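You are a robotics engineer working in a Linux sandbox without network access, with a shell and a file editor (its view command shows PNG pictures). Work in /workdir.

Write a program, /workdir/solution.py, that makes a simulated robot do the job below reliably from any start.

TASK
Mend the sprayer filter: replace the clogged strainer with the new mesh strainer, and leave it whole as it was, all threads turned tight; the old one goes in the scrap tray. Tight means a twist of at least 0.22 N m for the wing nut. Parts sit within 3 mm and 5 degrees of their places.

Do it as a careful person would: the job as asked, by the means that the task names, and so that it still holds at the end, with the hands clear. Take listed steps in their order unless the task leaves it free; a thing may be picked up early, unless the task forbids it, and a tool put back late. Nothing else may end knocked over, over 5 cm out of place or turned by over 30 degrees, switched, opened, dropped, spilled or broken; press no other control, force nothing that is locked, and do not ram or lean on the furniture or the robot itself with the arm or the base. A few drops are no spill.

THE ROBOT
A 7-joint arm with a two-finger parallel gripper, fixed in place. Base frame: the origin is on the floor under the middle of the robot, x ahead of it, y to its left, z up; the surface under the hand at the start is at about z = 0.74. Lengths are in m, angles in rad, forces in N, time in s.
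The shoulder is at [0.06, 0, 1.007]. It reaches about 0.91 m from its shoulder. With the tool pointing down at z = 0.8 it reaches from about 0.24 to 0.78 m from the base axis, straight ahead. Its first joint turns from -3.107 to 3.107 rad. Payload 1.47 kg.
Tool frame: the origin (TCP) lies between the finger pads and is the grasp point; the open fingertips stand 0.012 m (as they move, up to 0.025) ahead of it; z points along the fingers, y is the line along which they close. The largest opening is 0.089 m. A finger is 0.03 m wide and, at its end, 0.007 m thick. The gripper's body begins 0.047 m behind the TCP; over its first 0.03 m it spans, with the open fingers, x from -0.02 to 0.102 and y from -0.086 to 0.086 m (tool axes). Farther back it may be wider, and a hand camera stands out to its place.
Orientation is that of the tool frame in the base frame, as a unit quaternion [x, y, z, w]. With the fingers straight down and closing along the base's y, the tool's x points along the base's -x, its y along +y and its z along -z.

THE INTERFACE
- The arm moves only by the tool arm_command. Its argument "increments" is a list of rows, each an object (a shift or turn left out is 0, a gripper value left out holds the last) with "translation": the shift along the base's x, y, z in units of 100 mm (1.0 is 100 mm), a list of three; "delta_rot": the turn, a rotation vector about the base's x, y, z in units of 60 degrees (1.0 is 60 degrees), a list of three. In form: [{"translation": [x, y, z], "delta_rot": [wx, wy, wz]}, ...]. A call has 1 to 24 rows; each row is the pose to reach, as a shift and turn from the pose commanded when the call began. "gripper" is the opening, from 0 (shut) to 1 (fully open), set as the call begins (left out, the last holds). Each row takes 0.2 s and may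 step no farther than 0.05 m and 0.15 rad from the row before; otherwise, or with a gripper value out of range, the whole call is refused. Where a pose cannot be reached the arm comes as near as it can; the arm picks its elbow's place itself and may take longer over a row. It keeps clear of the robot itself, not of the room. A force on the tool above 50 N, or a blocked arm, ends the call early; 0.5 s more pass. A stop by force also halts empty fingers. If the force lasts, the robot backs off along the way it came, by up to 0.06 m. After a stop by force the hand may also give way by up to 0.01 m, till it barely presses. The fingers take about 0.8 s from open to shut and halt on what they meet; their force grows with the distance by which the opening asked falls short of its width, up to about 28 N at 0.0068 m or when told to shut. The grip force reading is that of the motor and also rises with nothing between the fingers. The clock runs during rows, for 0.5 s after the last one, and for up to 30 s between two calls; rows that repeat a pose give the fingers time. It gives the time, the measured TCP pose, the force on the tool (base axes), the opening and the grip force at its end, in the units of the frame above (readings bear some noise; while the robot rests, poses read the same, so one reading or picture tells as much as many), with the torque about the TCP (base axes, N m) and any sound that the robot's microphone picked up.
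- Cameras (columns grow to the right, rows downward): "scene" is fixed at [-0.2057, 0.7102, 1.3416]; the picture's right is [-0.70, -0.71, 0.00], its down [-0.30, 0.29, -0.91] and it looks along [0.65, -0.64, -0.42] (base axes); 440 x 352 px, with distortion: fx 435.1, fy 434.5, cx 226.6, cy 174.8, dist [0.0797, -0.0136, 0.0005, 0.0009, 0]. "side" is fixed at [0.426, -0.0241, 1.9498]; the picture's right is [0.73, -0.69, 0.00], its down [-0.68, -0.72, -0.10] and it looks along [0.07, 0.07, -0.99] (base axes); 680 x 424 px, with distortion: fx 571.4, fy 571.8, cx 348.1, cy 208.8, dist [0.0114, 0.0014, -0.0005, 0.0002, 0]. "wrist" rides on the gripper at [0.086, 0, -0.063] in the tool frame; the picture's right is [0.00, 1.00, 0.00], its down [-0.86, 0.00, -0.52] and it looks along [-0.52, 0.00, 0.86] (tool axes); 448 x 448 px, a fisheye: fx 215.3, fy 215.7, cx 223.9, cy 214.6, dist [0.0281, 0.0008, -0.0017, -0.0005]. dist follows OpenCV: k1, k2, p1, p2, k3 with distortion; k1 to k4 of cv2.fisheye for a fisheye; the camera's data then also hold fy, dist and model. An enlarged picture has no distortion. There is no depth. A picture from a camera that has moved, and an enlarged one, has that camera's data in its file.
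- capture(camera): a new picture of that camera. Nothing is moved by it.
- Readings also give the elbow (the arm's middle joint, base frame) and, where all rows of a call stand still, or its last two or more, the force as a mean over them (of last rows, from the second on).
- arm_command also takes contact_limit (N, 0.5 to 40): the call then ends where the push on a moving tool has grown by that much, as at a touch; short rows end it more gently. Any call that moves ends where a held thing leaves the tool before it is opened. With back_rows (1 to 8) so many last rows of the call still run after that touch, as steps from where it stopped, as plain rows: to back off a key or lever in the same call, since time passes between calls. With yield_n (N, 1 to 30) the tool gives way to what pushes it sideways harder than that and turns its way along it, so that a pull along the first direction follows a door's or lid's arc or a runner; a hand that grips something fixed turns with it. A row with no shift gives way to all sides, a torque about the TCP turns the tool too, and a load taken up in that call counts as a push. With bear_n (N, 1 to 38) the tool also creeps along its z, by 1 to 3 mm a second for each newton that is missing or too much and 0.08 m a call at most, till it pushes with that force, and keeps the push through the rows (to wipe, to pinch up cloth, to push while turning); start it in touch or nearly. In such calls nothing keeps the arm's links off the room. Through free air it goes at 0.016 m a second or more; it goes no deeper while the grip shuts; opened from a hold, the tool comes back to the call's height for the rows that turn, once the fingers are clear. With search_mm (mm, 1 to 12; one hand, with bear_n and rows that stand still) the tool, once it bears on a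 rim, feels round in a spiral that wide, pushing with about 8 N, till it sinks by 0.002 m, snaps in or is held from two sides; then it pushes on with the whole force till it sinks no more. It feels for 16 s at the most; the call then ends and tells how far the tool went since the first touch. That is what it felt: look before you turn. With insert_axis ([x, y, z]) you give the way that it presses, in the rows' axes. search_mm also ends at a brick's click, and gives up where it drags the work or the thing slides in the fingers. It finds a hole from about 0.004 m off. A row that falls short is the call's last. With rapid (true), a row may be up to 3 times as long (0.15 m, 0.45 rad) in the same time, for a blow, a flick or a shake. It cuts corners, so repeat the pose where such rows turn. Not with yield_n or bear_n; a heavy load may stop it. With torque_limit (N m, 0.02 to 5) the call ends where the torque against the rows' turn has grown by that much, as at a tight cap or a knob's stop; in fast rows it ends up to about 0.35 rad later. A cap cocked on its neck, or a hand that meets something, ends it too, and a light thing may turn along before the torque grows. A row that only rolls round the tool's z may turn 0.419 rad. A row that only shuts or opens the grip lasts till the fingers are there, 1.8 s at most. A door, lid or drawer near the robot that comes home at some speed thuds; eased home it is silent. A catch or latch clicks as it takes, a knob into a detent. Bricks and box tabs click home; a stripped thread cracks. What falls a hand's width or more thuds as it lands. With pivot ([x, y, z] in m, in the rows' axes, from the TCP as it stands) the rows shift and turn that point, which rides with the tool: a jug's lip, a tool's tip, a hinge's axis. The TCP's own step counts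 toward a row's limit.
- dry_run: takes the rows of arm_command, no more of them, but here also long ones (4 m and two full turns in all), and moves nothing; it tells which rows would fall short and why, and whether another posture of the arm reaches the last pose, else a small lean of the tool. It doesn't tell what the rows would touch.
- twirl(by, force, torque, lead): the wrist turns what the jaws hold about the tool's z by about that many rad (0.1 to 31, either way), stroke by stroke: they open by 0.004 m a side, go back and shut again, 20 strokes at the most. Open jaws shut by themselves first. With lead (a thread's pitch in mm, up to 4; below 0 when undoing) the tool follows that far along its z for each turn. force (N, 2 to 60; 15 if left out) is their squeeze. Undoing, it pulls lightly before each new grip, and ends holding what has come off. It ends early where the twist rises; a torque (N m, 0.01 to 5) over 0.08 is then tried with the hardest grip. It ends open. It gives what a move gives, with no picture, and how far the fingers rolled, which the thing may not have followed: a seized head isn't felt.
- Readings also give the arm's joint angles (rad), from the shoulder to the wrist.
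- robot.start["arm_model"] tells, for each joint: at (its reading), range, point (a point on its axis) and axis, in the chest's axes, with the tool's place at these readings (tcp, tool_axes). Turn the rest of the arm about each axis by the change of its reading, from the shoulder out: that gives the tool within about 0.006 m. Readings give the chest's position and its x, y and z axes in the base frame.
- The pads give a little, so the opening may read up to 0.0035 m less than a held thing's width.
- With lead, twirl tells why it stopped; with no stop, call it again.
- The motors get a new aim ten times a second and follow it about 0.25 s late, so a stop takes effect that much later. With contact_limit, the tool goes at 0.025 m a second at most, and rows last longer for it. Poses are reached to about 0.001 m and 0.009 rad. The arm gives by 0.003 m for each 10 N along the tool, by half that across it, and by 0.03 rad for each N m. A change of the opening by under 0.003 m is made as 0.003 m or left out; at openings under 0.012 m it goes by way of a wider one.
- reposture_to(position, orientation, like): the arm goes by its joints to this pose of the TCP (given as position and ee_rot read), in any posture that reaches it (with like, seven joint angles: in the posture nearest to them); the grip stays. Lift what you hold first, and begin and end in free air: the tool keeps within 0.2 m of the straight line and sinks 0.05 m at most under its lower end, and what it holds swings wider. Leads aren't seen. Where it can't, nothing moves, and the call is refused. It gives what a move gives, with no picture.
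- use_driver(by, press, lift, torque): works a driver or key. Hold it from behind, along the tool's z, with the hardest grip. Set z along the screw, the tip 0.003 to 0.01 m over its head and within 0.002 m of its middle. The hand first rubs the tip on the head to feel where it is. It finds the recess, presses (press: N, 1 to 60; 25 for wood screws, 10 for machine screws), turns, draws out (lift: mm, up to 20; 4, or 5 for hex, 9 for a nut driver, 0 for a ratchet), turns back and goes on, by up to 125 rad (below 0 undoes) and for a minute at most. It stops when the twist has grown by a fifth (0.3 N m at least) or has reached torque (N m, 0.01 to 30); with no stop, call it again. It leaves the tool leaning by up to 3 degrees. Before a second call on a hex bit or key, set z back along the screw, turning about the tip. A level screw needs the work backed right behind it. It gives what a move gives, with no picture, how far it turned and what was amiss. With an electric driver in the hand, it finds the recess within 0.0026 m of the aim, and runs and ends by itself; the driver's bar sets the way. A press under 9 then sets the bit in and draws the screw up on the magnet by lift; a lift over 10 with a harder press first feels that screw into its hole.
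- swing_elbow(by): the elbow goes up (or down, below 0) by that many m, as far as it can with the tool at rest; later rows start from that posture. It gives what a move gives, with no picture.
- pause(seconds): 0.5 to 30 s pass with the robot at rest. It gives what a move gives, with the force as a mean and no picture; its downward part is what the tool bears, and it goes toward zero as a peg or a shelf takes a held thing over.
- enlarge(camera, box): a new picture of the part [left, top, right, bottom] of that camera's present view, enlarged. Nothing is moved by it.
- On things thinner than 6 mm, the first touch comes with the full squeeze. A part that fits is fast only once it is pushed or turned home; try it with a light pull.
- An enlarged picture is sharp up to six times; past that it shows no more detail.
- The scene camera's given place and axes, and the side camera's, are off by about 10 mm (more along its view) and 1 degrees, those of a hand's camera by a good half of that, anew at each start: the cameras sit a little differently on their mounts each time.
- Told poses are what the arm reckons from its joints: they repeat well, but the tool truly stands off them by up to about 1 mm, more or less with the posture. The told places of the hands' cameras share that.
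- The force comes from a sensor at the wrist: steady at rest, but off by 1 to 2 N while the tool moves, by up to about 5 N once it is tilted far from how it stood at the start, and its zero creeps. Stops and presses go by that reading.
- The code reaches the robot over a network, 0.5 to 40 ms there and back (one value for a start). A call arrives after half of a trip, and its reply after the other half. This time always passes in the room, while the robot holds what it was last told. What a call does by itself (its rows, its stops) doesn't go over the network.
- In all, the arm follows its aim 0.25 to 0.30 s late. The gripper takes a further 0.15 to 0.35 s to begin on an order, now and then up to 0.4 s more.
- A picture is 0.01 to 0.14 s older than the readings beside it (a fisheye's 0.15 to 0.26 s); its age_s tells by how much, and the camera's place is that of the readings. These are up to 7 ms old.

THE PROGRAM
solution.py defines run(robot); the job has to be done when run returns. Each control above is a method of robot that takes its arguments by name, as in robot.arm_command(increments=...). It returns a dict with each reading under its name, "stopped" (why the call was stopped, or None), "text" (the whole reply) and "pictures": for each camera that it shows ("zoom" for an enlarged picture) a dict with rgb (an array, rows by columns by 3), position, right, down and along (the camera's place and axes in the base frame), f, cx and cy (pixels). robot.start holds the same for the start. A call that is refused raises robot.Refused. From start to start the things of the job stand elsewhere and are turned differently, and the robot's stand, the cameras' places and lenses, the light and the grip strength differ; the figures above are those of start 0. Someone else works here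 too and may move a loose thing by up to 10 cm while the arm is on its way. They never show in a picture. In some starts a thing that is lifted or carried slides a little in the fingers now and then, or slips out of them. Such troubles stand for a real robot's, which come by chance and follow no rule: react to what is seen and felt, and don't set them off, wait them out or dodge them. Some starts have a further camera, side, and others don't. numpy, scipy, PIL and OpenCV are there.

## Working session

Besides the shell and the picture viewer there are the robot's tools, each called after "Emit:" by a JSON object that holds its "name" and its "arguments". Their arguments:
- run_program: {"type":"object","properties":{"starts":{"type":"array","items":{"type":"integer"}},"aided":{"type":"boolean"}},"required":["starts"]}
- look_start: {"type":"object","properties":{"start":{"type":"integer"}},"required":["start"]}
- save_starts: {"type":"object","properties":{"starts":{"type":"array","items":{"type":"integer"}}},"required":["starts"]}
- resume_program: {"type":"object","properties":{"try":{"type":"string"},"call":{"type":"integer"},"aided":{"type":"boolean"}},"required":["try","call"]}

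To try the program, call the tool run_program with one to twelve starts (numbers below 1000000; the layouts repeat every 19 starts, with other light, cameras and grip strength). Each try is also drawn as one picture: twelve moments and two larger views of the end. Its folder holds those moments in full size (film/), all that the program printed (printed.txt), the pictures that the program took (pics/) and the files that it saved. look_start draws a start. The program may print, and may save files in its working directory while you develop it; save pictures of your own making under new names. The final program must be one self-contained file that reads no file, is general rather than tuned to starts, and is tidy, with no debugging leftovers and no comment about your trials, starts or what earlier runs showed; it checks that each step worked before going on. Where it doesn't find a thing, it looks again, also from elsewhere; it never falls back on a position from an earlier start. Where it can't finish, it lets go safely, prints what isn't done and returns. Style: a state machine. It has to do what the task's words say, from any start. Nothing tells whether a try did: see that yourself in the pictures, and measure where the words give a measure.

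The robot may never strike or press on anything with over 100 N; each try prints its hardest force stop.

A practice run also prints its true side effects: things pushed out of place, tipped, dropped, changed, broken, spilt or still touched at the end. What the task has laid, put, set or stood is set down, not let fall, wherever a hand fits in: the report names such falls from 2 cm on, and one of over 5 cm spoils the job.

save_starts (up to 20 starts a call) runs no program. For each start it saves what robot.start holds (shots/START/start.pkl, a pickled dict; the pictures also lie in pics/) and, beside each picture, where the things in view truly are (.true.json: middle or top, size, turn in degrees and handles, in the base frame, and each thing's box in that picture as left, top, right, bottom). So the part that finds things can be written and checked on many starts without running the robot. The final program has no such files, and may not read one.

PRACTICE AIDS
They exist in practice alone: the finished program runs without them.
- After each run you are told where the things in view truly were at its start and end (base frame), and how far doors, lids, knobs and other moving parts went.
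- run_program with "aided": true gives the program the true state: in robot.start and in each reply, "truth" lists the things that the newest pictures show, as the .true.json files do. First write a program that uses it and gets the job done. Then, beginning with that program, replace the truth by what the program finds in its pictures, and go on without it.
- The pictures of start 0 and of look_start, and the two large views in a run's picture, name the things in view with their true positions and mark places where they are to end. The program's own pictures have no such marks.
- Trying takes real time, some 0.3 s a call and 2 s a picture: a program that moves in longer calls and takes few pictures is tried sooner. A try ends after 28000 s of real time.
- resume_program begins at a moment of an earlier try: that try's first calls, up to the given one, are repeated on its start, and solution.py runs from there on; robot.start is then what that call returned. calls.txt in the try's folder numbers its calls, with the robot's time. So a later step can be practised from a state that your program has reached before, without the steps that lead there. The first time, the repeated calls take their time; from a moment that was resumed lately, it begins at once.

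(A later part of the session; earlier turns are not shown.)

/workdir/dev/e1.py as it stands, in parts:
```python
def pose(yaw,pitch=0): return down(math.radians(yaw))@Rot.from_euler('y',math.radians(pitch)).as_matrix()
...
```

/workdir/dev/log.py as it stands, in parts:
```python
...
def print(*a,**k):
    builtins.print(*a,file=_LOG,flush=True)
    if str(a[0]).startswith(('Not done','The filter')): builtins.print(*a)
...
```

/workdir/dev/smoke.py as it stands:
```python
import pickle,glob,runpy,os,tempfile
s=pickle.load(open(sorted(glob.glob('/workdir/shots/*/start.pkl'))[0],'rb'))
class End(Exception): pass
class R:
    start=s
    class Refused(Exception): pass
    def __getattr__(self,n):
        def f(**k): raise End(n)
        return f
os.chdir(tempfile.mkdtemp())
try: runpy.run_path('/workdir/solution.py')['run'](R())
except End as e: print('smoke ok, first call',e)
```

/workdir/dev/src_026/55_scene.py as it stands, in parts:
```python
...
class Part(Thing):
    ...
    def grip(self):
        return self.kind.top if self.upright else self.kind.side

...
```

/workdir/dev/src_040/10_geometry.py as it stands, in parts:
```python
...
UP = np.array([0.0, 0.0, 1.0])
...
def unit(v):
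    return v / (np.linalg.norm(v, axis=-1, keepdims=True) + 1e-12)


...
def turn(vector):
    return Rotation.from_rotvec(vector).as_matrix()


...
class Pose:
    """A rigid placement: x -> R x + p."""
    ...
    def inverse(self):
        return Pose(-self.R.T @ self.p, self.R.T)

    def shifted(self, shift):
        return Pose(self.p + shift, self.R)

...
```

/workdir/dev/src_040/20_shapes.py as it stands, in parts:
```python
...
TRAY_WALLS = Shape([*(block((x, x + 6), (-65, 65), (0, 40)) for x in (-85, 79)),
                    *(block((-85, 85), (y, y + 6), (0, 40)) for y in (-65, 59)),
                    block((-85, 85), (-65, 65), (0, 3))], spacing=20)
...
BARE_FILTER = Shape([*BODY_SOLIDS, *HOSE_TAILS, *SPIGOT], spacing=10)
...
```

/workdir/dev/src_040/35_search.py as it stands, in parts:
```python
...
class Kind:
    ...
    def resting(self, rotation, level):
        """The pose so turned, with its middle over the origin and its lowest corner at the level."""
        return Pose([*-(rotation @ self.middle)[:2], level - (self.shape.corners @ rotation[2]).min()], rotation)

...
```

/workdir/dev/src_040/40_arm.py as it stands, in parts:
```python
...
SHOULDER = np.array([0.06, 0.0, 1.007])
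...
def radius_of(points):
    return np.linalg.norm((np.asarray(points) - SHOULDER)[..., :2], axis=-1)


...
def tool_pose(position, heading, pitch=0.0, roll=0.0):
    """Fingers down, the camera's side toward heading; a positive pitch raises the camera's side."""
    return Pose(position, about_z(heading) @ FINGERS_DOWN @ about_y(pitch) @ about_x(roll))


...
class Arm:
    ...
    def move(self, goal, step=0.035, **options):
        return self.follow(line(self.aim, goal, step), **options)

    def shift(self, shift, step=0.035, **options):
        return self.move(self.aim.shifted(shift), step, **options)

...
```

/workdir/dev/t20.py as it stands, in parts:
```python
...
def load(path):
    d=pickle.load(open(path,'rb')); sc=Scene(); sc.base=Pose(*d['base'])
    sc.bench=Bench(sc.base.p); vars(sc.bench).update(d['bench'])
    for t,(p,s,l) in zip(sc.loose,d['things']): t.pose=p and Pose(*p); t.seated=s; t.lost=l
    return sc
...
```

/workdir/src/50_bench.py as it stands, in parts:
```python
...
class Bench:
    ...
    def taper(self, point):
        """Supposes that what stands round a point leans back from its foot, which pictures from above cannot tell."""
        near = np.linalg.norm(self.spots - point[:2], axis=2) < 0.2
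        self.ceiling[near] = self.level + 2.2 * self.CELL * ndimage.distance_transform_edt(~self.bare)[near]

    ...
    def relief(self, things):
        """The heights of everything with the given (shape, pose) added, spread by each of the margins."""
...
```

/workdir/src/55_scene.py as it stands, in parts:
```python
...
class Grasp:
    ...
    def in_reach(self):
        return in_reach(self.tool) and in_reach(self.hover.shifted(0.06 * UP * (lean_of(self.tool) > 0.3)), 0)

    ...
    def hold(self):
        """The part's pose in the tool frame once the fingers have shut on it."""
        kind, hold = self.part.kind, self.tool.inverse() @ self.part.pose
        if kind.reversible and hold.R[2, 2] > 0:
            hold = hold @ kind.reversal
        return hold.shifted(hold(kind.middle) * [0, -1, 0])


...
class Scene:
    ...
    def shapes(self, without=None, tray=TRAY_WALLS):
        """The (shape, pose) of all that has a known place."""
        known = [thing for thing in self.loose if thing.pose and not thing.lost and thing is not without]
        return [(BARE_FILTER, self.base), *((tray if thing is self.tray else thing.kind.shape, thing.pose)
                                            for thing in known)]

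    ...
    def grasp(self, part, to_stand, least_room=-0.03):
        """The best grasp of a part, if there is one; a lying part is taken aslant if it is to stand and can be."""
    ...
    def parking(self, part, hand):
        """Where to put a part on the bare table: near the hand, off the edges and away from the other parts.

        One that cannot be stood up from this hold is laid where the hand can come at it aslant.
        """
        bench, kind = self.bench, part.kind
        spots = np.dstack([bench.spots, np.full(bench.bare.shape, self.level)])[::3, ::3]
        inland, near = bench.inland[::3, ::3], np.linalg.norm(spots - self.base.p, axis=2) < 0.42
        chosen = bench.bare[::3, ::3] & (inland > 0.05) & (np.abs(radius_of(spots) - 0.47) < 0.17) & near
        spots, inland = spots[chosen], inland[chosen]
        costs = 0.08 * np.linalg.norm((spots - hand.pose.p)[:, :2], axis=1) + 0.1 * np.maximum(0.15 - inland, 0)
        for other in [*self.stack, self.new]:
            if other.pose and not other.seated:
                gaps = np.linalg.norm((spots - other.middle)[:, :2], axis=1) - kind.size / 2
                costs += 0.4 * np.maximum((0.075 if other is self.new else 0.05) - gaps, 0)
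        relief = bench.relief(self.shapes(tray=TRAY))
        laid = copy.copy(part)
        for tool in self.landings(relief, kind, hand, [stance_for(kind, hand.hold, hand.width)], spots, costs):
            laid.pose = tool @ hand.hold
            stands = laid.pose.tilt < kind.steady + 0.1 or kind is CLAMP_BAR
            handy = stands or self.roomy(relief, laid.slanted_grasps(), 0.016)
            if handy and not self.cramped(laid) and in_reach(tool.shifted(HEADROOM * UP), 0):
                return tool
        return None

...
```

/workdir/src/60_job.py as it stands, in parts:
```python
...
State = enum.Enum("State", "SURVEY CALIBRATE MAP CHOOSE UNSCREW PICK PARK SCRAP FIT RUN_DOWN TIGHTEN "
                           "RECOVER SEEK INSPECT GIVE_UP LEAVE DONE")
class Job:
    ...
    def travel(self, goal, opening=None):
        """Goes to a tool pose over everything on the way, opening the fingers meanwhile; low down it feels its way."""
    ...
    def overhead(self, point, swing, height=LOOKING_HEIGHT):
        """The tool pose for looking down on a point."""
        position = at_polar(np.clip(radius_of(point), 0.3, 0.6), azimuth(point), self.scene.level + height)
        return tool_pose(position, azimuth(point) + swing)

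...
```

View /workdir/dev/a.png

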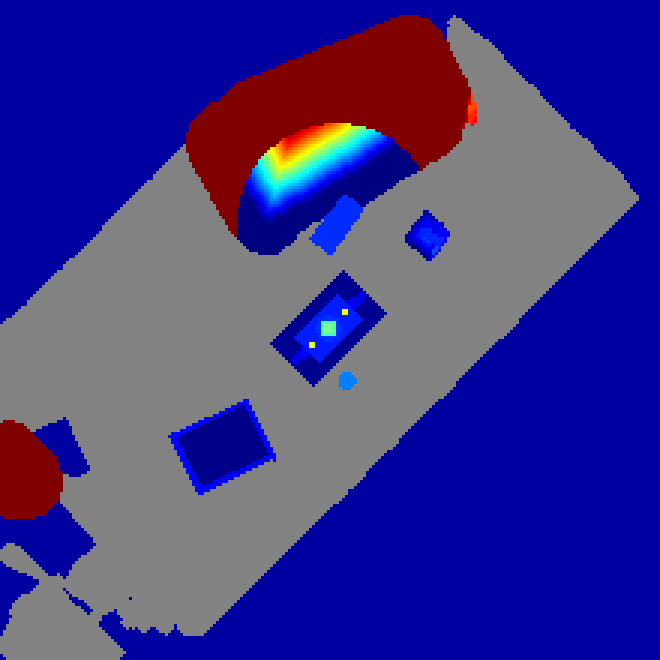

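```bash
cd /workdir && python3 - <<'E'
def sub(p,a,b):
    s=open(p).read(); assert s.count(a)==1,(p,a,s.count(a)); open(p,'w').write(s.replace(a,b))
sub('src/55_scene.py',"chosen = bench.bare[::3, ::3] & (inland > 0.05)","chosen = (bench.fixed[::3, ::3] == 0) & (inland > 0.05)")
E
awk 'length>120' src/*.py
cat > dev/drop3.py <<'E'
# practice only: lays a tube at the foot of something tall, or far out
_rng3=np.random.default_rng()
_lay={'which':_rng3.choice(['housing','housing','mesh strainer']),'mode':_rng3.choice(['foot','foot','far']),'done':False}
def _lay_goal(scene,kind,hold,mode):
    b=scene.bench
    tall=(b.fixed>b.level+0.2)&~b.bare&(b.inland>0.03)
    dist=ndimage.distance_transform_edt(~ndimage.binary_opening(tall,iterations=3))*b.CELL
    gx,gy=np.gradient(ndimage.gaussian_filter(dist,2))
    r=radius_of(np.dstack([b.spots,b.fixed])); near=np.linalg.norm(b.spots-scene.base.p[:2],axis=2)<0.35
    rad=kind.side.width/2
    ok=(b.bare&near&(dist>rad+0.008)&(dist<rad+0.03)&(r<0.75)) if mode=='foot' else (b.bare&near&(dist>0.12)&(r>0.73)&(r<0.76)&(b.inland>0.1))
    cells=np.argwhere(ok); _rng3.shuffle(cells)
    others=b.relief(scene.shapes()); 
    for i,j in cells[:400]:
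        spot=np.array([*b.spots[i,j],0]); out=-unit(np.array([gx[i,j],gy[i,j],0])) if mode=='foot' else unit((spot-SHOULDER)*[1,1,0])
        if any(np.linalg.norm((p.p-spot)[:2])<(0.13 if s in(BARE_FILTER,TRAY_WALLS) else 0.09) for s,p in scene.shapes()): continue
        side=_rng3.choice([-1,1]); heading=math.atan2(out[1],out[0])+side*math.pi/2+_rng3.normal()*0.1
        R=turn(np.cross(out,UP)*0.3)@tool_pose(spot,heading,0.8).R
        tool=kind.resting(R@hold.R,scene.level+0.004).shifted(spot)@hold.inverse()
        if in_reach(tool) and in_reach(tool.shifted(0.06*UP),0): return tool
def _lay_down(self,go):
    k=self.part
    if _lay['done'] or k.kind.name!=_lay['which'] or not self.square: return go()
    _lay['done']=True
    arm,scene=self.arm,self.scene
    modes=[_lay['mode'],'foot','far']
    mode,goal=next(((m,g) for m in modes for g in [_lay_goal(scene,k.kind,self.hold,m)] if g),(None,None))
    if goal is None: return go()
    scene.bench.taper(goal.p)
    self.travel(goal.shifted(0.04*UP)); arm.move(goal,0.005,contact_limit=4)
    print('  DROP',mode,k.kind.name,(arm.pose@self.hold)(k.kind.middle)*1000,'#%d'%arm.robot.n)
    held=arm.pose@self.hold
    arm.grip(arm.width+0.014); arm.move(arm.aim@Pose(-0.04*UP)); arm.shift(0.05*UP); arm.grip(0)
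    k.pose,k.lost,self.hold=held,True,None
    self.travel(self.overhead(held.p*0.8,0))
    scene.bench.ceiling[:]=np.inf
    return State.CHOOSE
_wrap(Job,"park",_lay_down); _wrap(Job,"fit",_lay_down)
def _taper(self,go,p):
    print('  DROP taper'); return go()
_wrap(Bench,'taper',_taper)
E
cat > dev/t23.py <<'E'
exec(open('/workdir/dev/t20.py').read().split("if __name__")[0])
def _wrap(*a): pass
exec(open('/workdir/dev/drop3.py').read())
for n in range(19):
    sc=load('/workdir/dev/maps/%d.pkl'%n); h=sc.stack[3]; hold=sc.grasp(h,True).hold()
    print(n,[(m,None if g is None else (g.p*1000).round().tolist()) for m in('foot','far') for g in [_lay_goal(sc,h.kind,hold,m)]])
E
python3 dev/t23.py; dev/build.sh src/*.py dev/log.py dev/drop3.py && python3 dev/smoke.py
```

```text
0 [('foot', [562.0, -286.0, 826.0]), ('far', [792.0, 112.0, 826.0])]
1 [('foot', None), ('far', [407.0, 636.0, 826.0])]
2 [('foot', [581.0, -241.0, 830.0]), ('far', [760.0, 214.0, 827.0])]
3 [('foot', [621.0, -140.0, 828.0]), ('far', [760.0, 183.0, 828.0])]
4 [('foot', [568.0, -98.0, 829.0]), ('far', [738.0, 249.0, 828.0])]
5 [('foot', [617.0, -230.0, 828.0]), ('far', [771.0, 185.0, 826.0])]
6 [('foot', [647.0, 420.0, 829.0]), ('far', [348.0, 675.0, 826.0])]
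7 [('foot', [672.0, -81.0, 829.0]), ('far', [762.0, 194.0, 828.0])]
8 [('foot', [624.0, -150.0, 829.0]), ('far', [748.0, 223.0, 827.0])]
9 [('foot', [718.0, -85.0, 830.0]), ('far', [728.0, 305.0, 827.0])]
10 [('foot', None), ('far', [390.0, 644.0, 827.0])]
11 [('foot', [596.0, -152.0, 830.0]), ('far', [753.0, 268.0, 827.0])]
12 [('foot', [616.0, 359.0, 829.0]), ('far', [442.0, 613.0, 827.0])]
13 [('foot', [562.0, 490.0, 827.0]), ('far', [352.0, 660.0, 828.0])]
14 [('foot', [640.0, -167.0, 829.0]), ('far', [783.0, 121.0, 826.0])]
15 [('foot', [710.0, -38.0, 829.0]), ('far', [774.0, 155.0, 827.0])]
16 [('foot', [564.0, 494.0, 830.0]), ('far', [249.0, 707.0, 826.0])]
17 [('foot', [593.0, -241.0, 827.0]), ('far', [772.0, 164.0, 828.0])]
18 [('foot', [648.0, -98.0, 826.0]), ('far', [770.0, 173.0, 827.0])]
2203 solution.py
smoke ok, first call reposture_to
```

Emit:
{"name": "run_program", "arguments": {"starts": [0,2,3,4,6,7,9,11,12,13,15,16], "aided": true}}

```text
start 0: the program ran to its end; ended at 736 s after 409 calls; force stops 0; side effects: none; picture: runs/043_start0/film.png
truly, at the start (base frame, m): mesh strainer middle [0.397, -0.067, 0.778], turned -146.0 degrees; filter housing middle [0.52, 0.07, 0.84], turned -90.0 degrees; clamp bar middle [0.52, 0.07, 0.9], turned -90.0 degrees; wing nut middle [0.52, 0.118, 0.919], turned -90.0 degrees; wing nut middle [0.52, 0.022, 0.919], turned -90.0 degrees; scrap tray top [0.455, 0.379, 0.744], turned -85.0 degrees
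truly, at the end (base frame, m): mesh strainer middle [0.52, 0.07, 0.832], turned 124.0 degrees; strainer stopper middle [0.521, 0.07, 0.875], turned -89.0 degrees; filter housing middle [0.561, -0.111, 0.766], turned -7.0 degrees; clamp bar middle [0.382, 0.166, 0.746], turned -120.0 degrees; wing nut middle [0.526, 0.237, 0.753], turned 86.0 degrees; wing nut middle [0.652, 0.148, 0.753], turned -148.0 degrees; clogged strainer middle [0.455, 0.379, 0.782], turned -159.0 degrees; scrap tray top [0.455, 0.379, 0.744], turned -85.0 degrees; peg block middle [0.401, -0.124, 0.758], turned -56.0 degrees; leaflet middle [0.702, -0.242, 0.873], turned -84.0 degrees; scrap tray middle [0.455, 0.379, 0.76], turned -85.0 degrees
Not done, because the hand cannot get at the housing: the housing is not in its place; the clamp bar is not in its place; the wing nut is not in its place; the wing nut is not in its place; the wing nuts are not tightened.

start 2: the program ran to its end; ended at 1371 s after 737 calls; force stops 0; side effects: none; picture: runs/043_start2/film.png
truly, at the start (base frame, m): mesh strainer middle [0.458, -0.134, 0.778], turned 65.0 degrees; filter housing middle [0.52, 0.02, 0.84], turned -90.0 degrees; clamp bar middle [0.52, 0.02, 0.9], turned -90.0 degrees; wing nut middle [0.52, 0.068, 0.919], turned -90.0 degrees; wing nut middle [0.52, -0.028, 0.919], turned -90.0 degrees; scrap tray top [0.465, 0.253, 0.744], turned -56.0 degrees
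truly, at the end (base frame, m): mesh strainer middle [0.52, 0.019, 0.832], turned -25.0 degrees; strainer stopper middle [0.521, 0.019, 0.875], turned -89.0 degrees; filter housing middle [0.598, 0.332, 0.794], turned 32.0 degrees; clamp bar middle [0.363, 0.026, 0.746], turned -120.0 degrees; wing nut middle [0.634, 0.134, 0.753], turned -149.0 degrees; wing nut middle [0.67, 0.062, 0.753], turned 93.0 degrees; clogged strainer middle [0.465, 0.253, 0.782], turned -150.0 degrees; scrap tray top [0.465, 0.253, 0.744], turned -56.0 degrees; scrap tray middle [0.465, 0.253, 0.76], turned -56.0 degrees
Not done, because could not pick up the housing: the housing is not in its place; the clamp bar is not in its place; the wing nut is not in its place; the wing nut is not in its place; the wing nuts are not tightened.

start 3: the program ran to its end; ended at 1297 s after 743 calls; force stops 0; side effects: none; picture: runs/043_start3/film.png
truly, at the start (base frame, m): mesh strainer middle [0.531, -0.033, 0.778], turned 118.0 degrees; filter housing middle [0.52, 0.12, 0.84], turned -90.0 degrees; clamp bar middle [0.52, 0.12, 0.9], turned -90.0 degrees; wing nut middle [0.52, 0.168, 0.919], turned -90.0 degrees; wing nut middle [0.52, 0.072, 0.919], turned -90.0 degrees; scrap tray top [0.554, 0.404, 0.744], turned -50.0 degrees; scrap tray middle [0.554, 0.404, 0.76], turned -50.0 degrees
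truly, at the end (base frame, m): 
The filter is mended.

start 4: the program ran to its end; ended at 1107 s after 644 calls; force stops 0; side effects: none; picture: runs/043_start4/film.png
truly, at the start (base frame, m): mesh strainer middle [0.443, -0.03, 0.754], turned 2.0 degrees; filter housing middle [0.47, 0.12, 0.84], turned -90.0 degrees; clamp bar middle [0.47, 0.12, 0.9], turned -90.0 degrees; wing nut middle [0.47, 0.168, 0.919], turned -90.0 degrees; wing nut middle [0.47, 0.072, 0.919], turned -90.0 degrees; scrap tray top [0.508, 0.409, 0.744], turned -73.0 degrees
truly, at the end (base frame, m): mesh strainer middle [0.471, 0.12, 0.832], turned 165.0 degrees; filter housing middle [0.47, 0.119, 0.84], turned -100.0 degrees; clamp bar middle [0.47, 0.12, 0.9], turned -90.0 degrees; wing nut middle [0.47, 0.168, 0.919], turned -118.0 degrees; wing nut middle [0.47, 0.072, 0.919], turned 82.0 degrees; clogged strainer middle [0.507, 0.408, 0.782], turned -149.0 degrees; scrap tray top [0.508, 0.409, 0.744], turned -73.0 degrees; scrap tray middle [0.508, 0.409, 0.76], turned -73.0 degrees
The filter is mended.

start 6: the program ran to its end; ended at 794 s after 363 calls; force stops 0; side effects: none; picture: runs/043_start6/film.png
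truly, at the start (base frame, m): mesh strainer middle [0.285, 0.45, 0.778], turned 75.0 degrees; filter housing middle [0.389, 0.488, 0.84], turned -45.0 degrees; clamp bar middle [0.389, 0.488, 0.9], turned -45.0 degrees; wing nut middle [0.355, 0.522, 0.919], turned -45.0 degrees; wing nut middle [0.423, 0.454, 0.919], turned -45.0 degrees; scrap tray top [0.152, 0.698, 0.744], turned -65.0 degrees
truly, at the end (base frame, m): mesh strainer middle [0.285, 0.45, 0.778], turned 75.0 degrees; strainer stopper middle [0.389, 0.488, 0.875], turned -45.0 degrees; filter housing middle [0.59, 0.551, 0.766], turned -162.0 degrees; clamp bar middle [0.143, 0.494, 0.746], turned -60.0 degrees; wing nut middle [0.233, 0.565, 0.753], turned -61.0 degrees; wing nut middle [0.503, 0.367, 0.753], turned -84.0 degrees; clogged strainer middle [0.389, 0.488, 0.832], turned -45.0 degrees; scrap tray top [0.152, 0.698, 0.744], turned -65.0 degrees; peg block middle [0.573, 0.29, 0.758], turned -37.0 degrees
Not done, because the housing is nowhere to be seen: the clogged strainer is not in the tray; the mesh strainer is not in its place; the housing is not in its place; the clamp bar is not in its place; the wing nut is not in its place; the wing nut is not in its place; the wing nuts are not tightened.

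start 7: the program ran to its end; ended at 542 s after 305 calls; force stops 0; side effects: none; picture: runs/043_start7/film.png
truly, at the start (base frame, m): mesh strainer middle [0.587, -0.263, 0.778], turned 5.0 degrees; filter housing middle [0.52, 0.07, 0.84], turned -90.0 degrees; clamp bar middle [0.52, 0.07, 0.9], turned -90.0 degrees; wing nut middle [0.52, 0.118, 0.919], turned -90.0 degrees; wing nut middle [0.52, 0.022, 0.919], turned -90.0 degrees; scrap tray top [0.589, 0.343, 0.744], turned -85.0 degrees; peg block middle [0.51, -0.2, 0.758], turned -82.0 degrees
truly, at the end (base frame, m): mesh strainer middle [0.587, -0.263, 0.778], turned 5.0 degrees; strainer stopper middle [0.52, 0.07, 0.875], turned -90.0 degrees; filter housing middle [0.861, 0.24, 0.766], turned -176.0 degrees; clamp bar middle [0.417, -0.086, 0.746], turned -180.0 degrees; wing nut middle [0.652, 0.148, 0.753], turned -148.0 degrees; wing nut middle [0.651, 0.04, 0.753], turned -178.0 degrees; clogged strainer middle [0.52, 0.07, 0.832], turned -90.0 degrees; scrap tray top [0.589, 0.343, 0.744], turned -85.0 degrees
Not done, because the housing is nowhere to be seen: the clogged strainer is not in the tray; the mesh strainer is not in its place; the housing is not in its place; the clamp bar is not in its place; the wing nut is not in its place; the wing nut is not in its place; the wing nuts are not tightened.

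start 9: the program ran to its end; ended at 624 s after 347 calls; force stops 0; side effects: none; picture: runs/043_start9/film.png
truly, at the start (base frame, m): mesh strainer middle [0.653, 0.039, 0.778], turned -179.0 degrees; filter housing middle [0.57, 0.07, 0.84], turned -90.0 degrees; clamp bar middle [0.57, 0.07, 0.9], turned -90.0 degrees; wing nut middle [0.57, 0.118, 0.919], turned -90.0 degrees; wing nut middle [0.57, 0.022, 0.919], turned -90.0 degrees; scrap tray top [0.483, 0.307, 0.744], turned -67.0 degrees; scrap tray middle [0.483, 0.307, 0.76], turned -67.0 degrees
truly, at the end (base frame, m): mesh strainer middle [0.755, 0.42, 0.754], turned 46.0 degrees; strainer stopper middle [0.396, 0.201, 0.753], turned -150.0 degrees; filter housing middle [0.613, -0.104, 0.794], turned 34.0 degrees; clamp bar middle [0.414, 0.076, 0.746], turned -120.0 degrees; wing nut middle [0.648, 0.238, 0.753], turned 179.0 degrees; wing nut middle [0.468, -0.086, 0.753], turned -90.0 degrees; clogged strainer middle [0.483, 0.306, 0.782], turned -147.0 degrees; scrap tray top [0.483, 0.307, 0.744], turned -67.0 degrees
Not done, because the mesh strainer is nowhere to be seen: the mesh strainer is not in its place; the stopper is not in its place; the housing is not in its place; the clamp bar is not in its place; the wing nut is not in its place; the wing nut is not in its place; the wing nuts are not tightened.

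start 11: the program ran to its end; ended at 1142 s after 666 calls; force stops 0; side effects: none; picture: runs/043_start11/film.png
truly, at the start (base frame, m): mesh strainer middle [0.481, 0.007, 0.778], turned 179.0 degrees; filter housing middle [0.47, 0.17, 0.84], turned -90.0 degrees; clamp bar middle [0.47, 0.17, 0.9], turned -90.0 degrees; wing nut middle [0.47, 0.218, 0.919], turned -90.0 degrees; wing nut middle [0.47, 0.122, 0.919], turned -90.0 degrees; scrap tray top [0.433, 0.5, 0.744], turned -114.0 degrees
truly, at the end (base frame, m): mesh strainer middle [0.47, 0.17, 0.832], turned 50.0 degrees; filter housing middle [0.47, 0.17, 0.84], turned -90.0 degrees; clamp bar middle [0.47, 0.17, 0.9], turned -90.0 degrees; wing nut middle [0.47, 0.218, 0.919], turned -102.0 degrees; wing nut middle [0.47, 0.122, 0.919], turned -94.0 degrees; clogged strainer middle [0.433, 0.499, 0.782], turned -120.0 degrees; scrap tray top [0.433, 0.5, 0.744], turned -114.0 degrees; scrap tray middle [0.433, 0.5, 0.76], turned -114.0 degrees
The filter is mended.

start 12: the program ran to its end; ended at 1192 s after 682 calls; force stops 0; side effects: none; picture: runs/043_start12/film.png
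truly, at the start (base frame, m): mesh strainer middle [0.659, 0.175, 0.778], turned 136.0 degrees; filter housing middle [0.389, 0.417, 0.84], turned -45.0 degrees; clamp bar middle [0.389, 0.417, 0.9], turned -45.0 degrees; wing nut middle [0.355, 0.451, 0.919], turned -45.0 degrees; wing nut middle [0.423, 0.383, 0.919], turned -45.0 degrees; scrap tray top [0.15, 0.557, 0.744], turned -11.0 degrees; peg block middle [0.573, 0.219, 0.758], turned -37.0 degrees
truly, at the end (base frame, m): mesh strainer middle [0.39, 0.417, 0.832], turned 113.0 degrees; filter housing middle [0.388, 0.418, 0.84], turned -79.0 degrees; clamp bar middle [0.389, 0.417, 0.9], turned -45.0 degrees; wing nut middle [0.355, 0.451, 0.919], turned -44.0 degrees; wing nut middle [0.423, 0.383, 0.919], turned 131.0 degrees; clogged strainer middle [0.15, 0.557, 0.782], turned -91.0 degrees; scrap tray top [0.15, 0.557, 0.744], turned -11.0 degrees; scrap tray middle [0.15, 0.557, 0.76], turned -11.0 degrees
The filter is mended.

start 13: the program ran to its end; ended at 662 s after 375 calls; force stops 0; side effects: none; picture: runs/043_start13/film.png
truly, at the start (base frame, m): mesh strainer middle [0.367, 0.39, 0.778], turned 10.0 degrees; filter housing middle [0.354, 0.523, 0.84], turned -45.0 degrees; clamp bar middle [0.354, 0.523, 0.9], turned -45.0 degrees; wing nut middle [0.32, 0.557, 0.919], turned -45.0 degrees; wing nut middle [0.387, 0.489, 0.919], turned -45.0 degrees; scrap tray top [0.121, 0.612, 0.744], turned -18.0 degrees; scrap tray middle [0.121, 0.612, 0.76], turned -18.0 degrees
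truly, at the end (base frame, m): mesh strainer middle [0.354, 0.523, 0.832], turned -34.0 degrees; strainer stopper middle [0.354, 0.524, 0.875], turned -45.0 degrees; filter housing middle [0.659, 0.387, 0.766], turned 22.0 degrees; clamp bar middle [0.432, 0.243, 0.746], turned -90.0 degrees; wing nut middle [0.216, 0.476, 0.753], turned -92.0 degrees; wing nut middle [0.252, 0.403, 0.753], turned -65.0 degrees; clogged strainer middle [0.121, 0.612, 0.782], turned -78.0 degrees; scrap tray top [0.121, 0.612, 0.744], turned -18.0 degrees; peg block middle [0.537, 0.325, 0.758], turned -37.0 degrees; leaflet middle [0.748, 0.488, 0.873], turned -55.0 degrees
Not done, because the hand cannot get at the housing: the housing is not in its place; the clamp bar is not in its place; the wing nut is not in its place; the wing nut is not in its place; the wing nuts are not tightened.

start 15: the program ran to its end; ended at 605 s after 307 calls; force stops 0; side effects: none; picture: runs/043_start15/film.png
truly, at the start (base frame, m): mesh strainer middle [0.441, -0.128, 0.778], turned 132.0 degrees; filter housing middle [0.52, 0.12, 0.84], turned -90.0 degrees; clamp bar middle [0.52, 0.12, 0.9], turned -90.0 degrees; wing nut middle [0.52, 0.168, 0.919], turned -90.0 degrees; wing nut middle [0.52, 0.072, 0.919], turned -90.0 degrees; scrap tray top [0.521, 0.44, 0.744], turned -91.0 degrees
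truly, at the end (base frame, m): mesh strainer middle [0.441, -0.128, 0.778], turned 132.0 degrees; strainer stopper middle [0.52, 0.12, 0.875], turned -90.0 degrees; filter housing middle [0.693, -0.155, 0.766], turned 165.0 degrees; clamp bar middle [0.652, 0.234, 0.746], turned -60.0 degrees; wing nut middle [0.526, 0.288, 0.753], turned -87.0 degrees; wing nut middle [0.652, 0.09, 0.753], turned -177.0 degrees; clogged strainer middle [0.52, 0.12, 0.832], turned -90.0 degrees; scrap tray top [0.521, 0.44, 0.744], turned -91.0 degrees
Not done, because the housing is nowhere to be seen: the clogged strainer is not in the tray; the mesh strainer is not in its place; the housing is not in its place; the clamp bar is not in its place; the wing nut is not in its place; the wing nut is not in its place; the wing nuts are not tightened.

start 16: the program ran to its end; ended at 1173 s after 670 calls; force stops 0; side effects: none; picture: runs/043_start16/film.png
truly, at the start (base frame, m): mesh strainer middle [0.573, 0.311, 0.778], turned 68.0 degrees; filter housing middle [0.318, 0.559, 0.84], turned -45.0 degrees; clamp bar middle [0.318, 0.559, 0.9], turned -45.0 degrees; wing nut middle [0.284, 0.593, 0.919], turned -45.0 degrees; wing nut middle [0.352, 0.525, 0.919], turned -45.0 degrees; scrap tray top [0.092, 0.766, 0.744], turned -56.0 degrees
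truly, at the end (base frame, m): mesh strainer middle [0.318, 0.558, 0.832], turned 68.0 degrees; filter housing middle [0.318, 0.558, 0.84], turned -33.0 degrees; clamp bar middle [0.318, 0.559, 0.9], turned -45.0 degrees; wing nut middle [0.284, 0.593, 0.919], turned -50.0 degrees; wing nut middle [0.352, 0.525, 0.919], turned 132.0 degrees; clogged strainer middle [0.102, 0.709, 0.782], turned -79.0 degrees; scrap tray top [0.092, 0.766, 0.744], turned -56.0 degrees; scrap tray middle [0.092, 0.766, 0.76], turned -56.0 degrees
The filter is mended.
```

```bash
cd /workdir; ls; ls dev; wc -l src/*.py; diff -r dev/src_040 src | head -200
```

```text
dev
pics
runs
shots
solution.py
src
start0
a.png
base.py
build.sh
cal.pkl
cal2.pkl
drop.py
drop2.py
drop3.py
e1.py
e2.py
e3.py
e4.py
e5.py
e6.py
e7.py
e8.py
e9.py
ed.py
el.py
ev.sh
final_041.py
geo.py
log.py
maps
mont.py
mount0.pkl
pic.py
runview.py
s.png
show.sh
smoke.py
src_023
src_026
src_029
src_030
src_035
src_038
src_040
t1.py
t10.py
t11.py
t12.py
t13.py
t14.py
t15.py
t16.py
t17.py
t18.py
t19.py
t2.py
t20.py
t21.py
t22.py
t23.py
t3.py
t4.py
t5.py
t6.py
t7.py
t8.py
t9.py
tw.sh
w.png
x1.py
   19 src/00_head.py
  211 src/10_geometry.py
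   67 src/20_shapes.py
  224 src/30_view.py
  195 src/35_search.py
   38 src/37_kinds.py
  192 src/40_arm.py
  128 src/50_bench.py
  371 src/55_scene.py
  597 src/60_job.py
 2042 total
diff -r dev/src_040/50_bench.py src/50_bench.py
39a40
>         self.ceiling = np.full(self.sightings.shape, np.inf, np.float32)
81a83,91
>     def taper(self, point):
>         """Supposes that what stands round a point leans back from its foot, which pictures from above cannot tell."""
>         near = np.linalg.norm(self.spots - point[:2], axis=2) < 0.2
>         self.ceiling[near] = self.level + 2.2 * self.CELL * ndimage.distance_transform_edt(~self.bare)[near]
> 
>     def in_open_air(self, points):
>         """Whether points are high over the table, and over all that may stand on it."""
>         return (points[:, 2] > np.maximum(self.fixed[self.cells(points)], self.level + HEADROOM - 0.01)).all()
> 
84c94
<         heights = self.fixed.copy()
---
>         heights = np.minimum(self.fixed, self.ceiling)
diff -r dev/src_040/55_scene.py src/55_scene.py
59c59
<     def astride(self, point, depth, heading, pitch):
---
>     def astride(self, point, depth, heading, pitch, roll=0.0):
62,63c62,64
<         tool = tool_pose(point, heading, pitch) @ Pose([0.007 * pitch, 0, 0.009 - tip])
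<         lowest = max(point[2] - depth, heights.max() - 0.043, heights.min() + 2 * MM)
---
>         tool = tool_pose(point, heading, pitch, roll) @ Pose([0.007 * pitch, 0, 0.009 - tip])
>         droop = abs(tool.R[2, 1]) * (self.kind.side.width / 2 + 0.012)
>         lowest = max(point[2] - depth, heights.max() - 0.043, heights.min() + 2 * MM + droop)
88c89,92
<         """Grasps from all sides, also leaning and off the part's middle."""
---
>         """Grasps from all sides, also leaning and off the part's middle; on a tube the hand may lean sideways too."""
>         leans = [(0, 0), (-0.45, 0), (0.45, 0), (SLANT, 0)]
>         if self.kind.height > 0.05 and abs(self.pose.R[2, 2]) < 0.5:
>             leans += [(0, -0.31), (0, 0.31)]
93,94c97
<             grasps += [Grasp(self, self.astride(point, 0.013, heading, pitch))
<                        for point in points for pitch in (0, -0.45, 0.45, SLANT)]
---
>             grasps += [Grasp(self, self.astride(point, 0.013, heading, *lean)) for point in points for lean in leans]
342c345
<         chosen = bench.bare[::3, ::3] & (inland > 0.05) & (np.abs(radius_of(spots) - 0.47) < 0.17) & near
---
>         chosen = (bench.fixed[::3, ::3] == 0) & (inland > 0.05) & (np.abs(radius_of(spots) - 0.47) < 0.17) & near
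diff -r dev/src_040/60_job.py src/60_job.py
167,168c167
<         high = [tool(points)[:, 2].min() > scene.level + HEADROOM - 0.01 for tool in way]
<         cut = max((number + 1 for number in np.flatnonzero(high)), default=0)
---
>         cut = max((number for number, tool in enumerate(way, 1) if scene.bench.in_open_air(tool(points))), default=0)
277,280c276,281
<         grasp = self.scene.grasp(self.part, to_stand=self.errand is not State.SCRAP)
<         if grasp is None:
<             raise Stuck(f"the hand cannot get at the {self.part.kind.name}")
<         return grasp
---
>         for _ in range(2):
>             grasp = self.scene.grasp(self.part, to_stand=self.errand is not State.SCRAP)
>             if grasp:
>                 return grasp
>             self.scene.bench.taper(self.part.middle)
>         raise Stuck(f"the hand cannot get at the {self.part.kind.name}")
```

```bash
cd /workdir; cat dev/ev.sh; cat dev/build.sh; cat dev/drop3.py; W=170 dev/ev.sh 043_start0 043_start13 | head -120
```

```text
#!/bin/bash
# events of runs
for d in "$@"; do echo "== $d"; grep -h "TROUBLE\|ROUGH\|SHIFTED\|LOCATE\|EXAMINE\|LOST\|DROP\|Not done\|The filter\|Error" /workdir/runs/$d/log.txt | sed 's/array//g; s/  */ /g; s/\[ /[/g' | cut -c1-${W:-170}; grep -A8 Traceback /workdir/runs/$d/printed.txt | tail -4; done
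#!/bin/bash
cd /workdir
python3 - "$@" <<'PY'
import sys,glob
files=sys.argv[1:] or sorted(glob.glob('src/*.py'))
parts=[open(f).read().strip('\n') for f in files]
open('solution.py','w').write(parts[0]+'\n\n'+'\n\n\n'.join(parts[1:])+'\n')
PY
python3 -c "import ast;ast.parse(open('/workdir/solution.py').read())" && wc -l solution.py
# practice only: lays a tube at the foot of something tall, or far out
_rng3=np.random.default_rng()
_lay={'which':_rng3.choice(['housing','housing','mesh strainer']),'mode':_rng3.choice(['foot','foot','far']),'done':False}
def _lay_goal(scene,kind,hold,mode):
    b=scene.bench
    tall=(b.fixed>b.level+0.2)&~b.bare&(b.inland>0.03)
    dist=ndimage.distance_transform_edt(~ndimage.binary_opening(tall,iterations=3))*b.CELL
    gx,gy=np.gradient(ndimage.gaussian_filter(dist,2))
    r=radius_of(np.dstack([b.spots,b.fixed])); near=np.linalg.norm(b.spots-scene.base.p[:2],axis=2)<0.35
    rad=kind.side.width/2
    ok=(b.bare&near&(dist>rad+0.008)&(dist<rad+0.03)&(r<0.75)) if mode=='foot' else (b.bare&near&(dist>0.12)&(r>0.73)&(r<0.76)&(b.inland>0.1))
    cells=np.argwhere(ok); _rng3.shuffle(cells)
    others=b.relief(scene.shapes()); 
    for i,j in cells[:400]:
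        spot=np.array([*b.spots[i,j],0]); out=-unit(np.array([gx[i,j],gy[i,j],0])) if mode=='foot' else unit((spot-SHOULDER)*[1,1,0])
        if any(np.linalg.norm((p.p-spot)[:2])<(0.13 if s in(BARE_FILTER,TRAY_WALLS) else 0.09) for s,p in scene.shapes()): continue
        side=_rng3.choice([-1,1]); heading=math.atan2(out[1],out[0])+side*math.pi/2+_rng3.normal()*0.1
        R=turn(np.cross(out,UP)*0.3)@tool_pose(spot,heading,0.8).R
        tool=kind.resting(R@hold.R,scene.level+0.004).shifted(spot)@hold.inverse()
        if in_reach(tool) and in_reach(tool.shifted(0.06*UP),0): return tool
def _lay_down(self,go):
    k=self.part
    if _lay['done'] or k.kind.name!=_lay['which'] or not self.square: return go()
    _lay['done']=True
    arm,scene=self.arm,self.scene
    modes=[_lay['mode'],'foot','far']
    mode,goal=next(((m,g) for m in modes for g in [_lay_goal(scene,k.kind,self.hold,m)] if g),(None,None))
    if goal is None: return go()
    scene.bench.taper(goal.p)
    self.travel(goal.shifted(0.04*UP)); arm.move(goal,0.005,contact_limit=4)
    print('  DROP',mode,k.kind.name,(arm.pose@self.hold)(k.kind.middle)*1000,'#%d'%arm.robot.n)
    held=arm.pose@self.hold
    arm.grip(arm.width+0.014); arm.move(arm.aim@Pose(-0.04*UP)); arm.shift(0.05*UP); arm.grip(0)
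    k.pose,k.lost,self.hold=held,True,None
    self.travel(self.overhead(held.p*0.8,0))
    scene.bench.ceiling[:]=np.inf
    return State.CHOOSE
_wrap(Job,"park",_lay_down); _wrap(Job,"fit",_lay_down)
def _taper(self,go,p):
    print('  DROP taper'); return go()
_wrap(Bench,'taper',_taper)
== 043_start0
 DROP taper
 DROP foot housing [561.3 -115.1 798.5] #235
 LOCATE housing lost None TRUE [(([561., -111., 766.]), -7.0, 90)] 6s
 LOCATE housing lost (492.4 30.2 782.3 y0.0 t0.0) mid [492.4 30.2 836.3] q 0.52 sup 0.52 TRUE [(([561., -111., 766.]), -7.0, 90)] 9s
 EXAMINE housing (512.3 39.8 775.6 y-0.0 t7.3) mid [505.5 39.3 829.1] q 0.36 sup 0.36 TRUE [(([561., -111., 766.]), -7.0, 90)] 1s
 LOCATE housing lost None TRUE [(([561., -111., 766.]), -7.0, 90)] 17s
 LOCATE housing lost (669.5 -339.3 765.9 y1.4 t90.0) mid [670.8 -393.2 765.9] q 0.63 sup 0.63 TRUE [(([561., -111., 766.]), -7.0, 90)] 15s
 EXAMINE housing (667.7 -348.5 766.3 y8.1 t98.7) mid [678.3 -400.8 758.2] q 0.47 sup 0.47 TRUE [(([561., -111., 766.]), -7.0, 90)] 1s
 DROP taper
 DROP taper
 TROUBLE PICK Stuck the hand cannot get at the housing housing #407
Not done, because the hand cannot get at the housing: the housing is not in its place; the clamp bar is not in its place; the wing nut is not in its place; the wing nut i
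== 043_start13
 DROP taper
 DROP foot housing [653. 390.1 796.8] #234
 LOCATE housing lost (768.0 259.8 806.6 y-169.0 t90.0) mid [757.6 312.8 806.6] q 0.51 sup 0.55 TRUE [(([659., 387., 766.]), 22.0, 90)] 21s
 EXAMINE housing (801.0 266.6 811.6 y-140.8 t102.2) mid [767.6 307.5 800.2] q 0.40 sup 0.40 TRUE [(([659., 387., 766.]), 22.0, 90)] 1s
 DROP taper
 GRASP housing ROUGH (775.9 279.1 814.7 y114.2 t17.8) span 80 off 29 room -29
 GRASP housing ROUGH (775.9 279.1 814.7 y114.2 t17.8) span 80 off 29 room -29
 LOCATE housing lost (750.3 377.4 806.7 y9.4 t90.0) mid [759.1 324.1 806.7] q 0.48 sup 0.48 TRUE [(([659., 387., 766.]), 22.0, 90)] 8s
 EXAMINE housing (722.5 360.5 803.5 y38.2 t95.5) mid [755.8 318.3 798.3] q 0.42 sup 0.42 TRUE [(([659., 387., 766.]), 22.0, 90)] 1s
 DROP taper
 DROP taper
 TROUBLE PICK Stuck the hand cannot get at the housing housing #373
Not done, because the hand cannot get at the housing: the housing is not in its place; the clamp bar is not in its place; the wing nut is not in its place; the wing nut i
```

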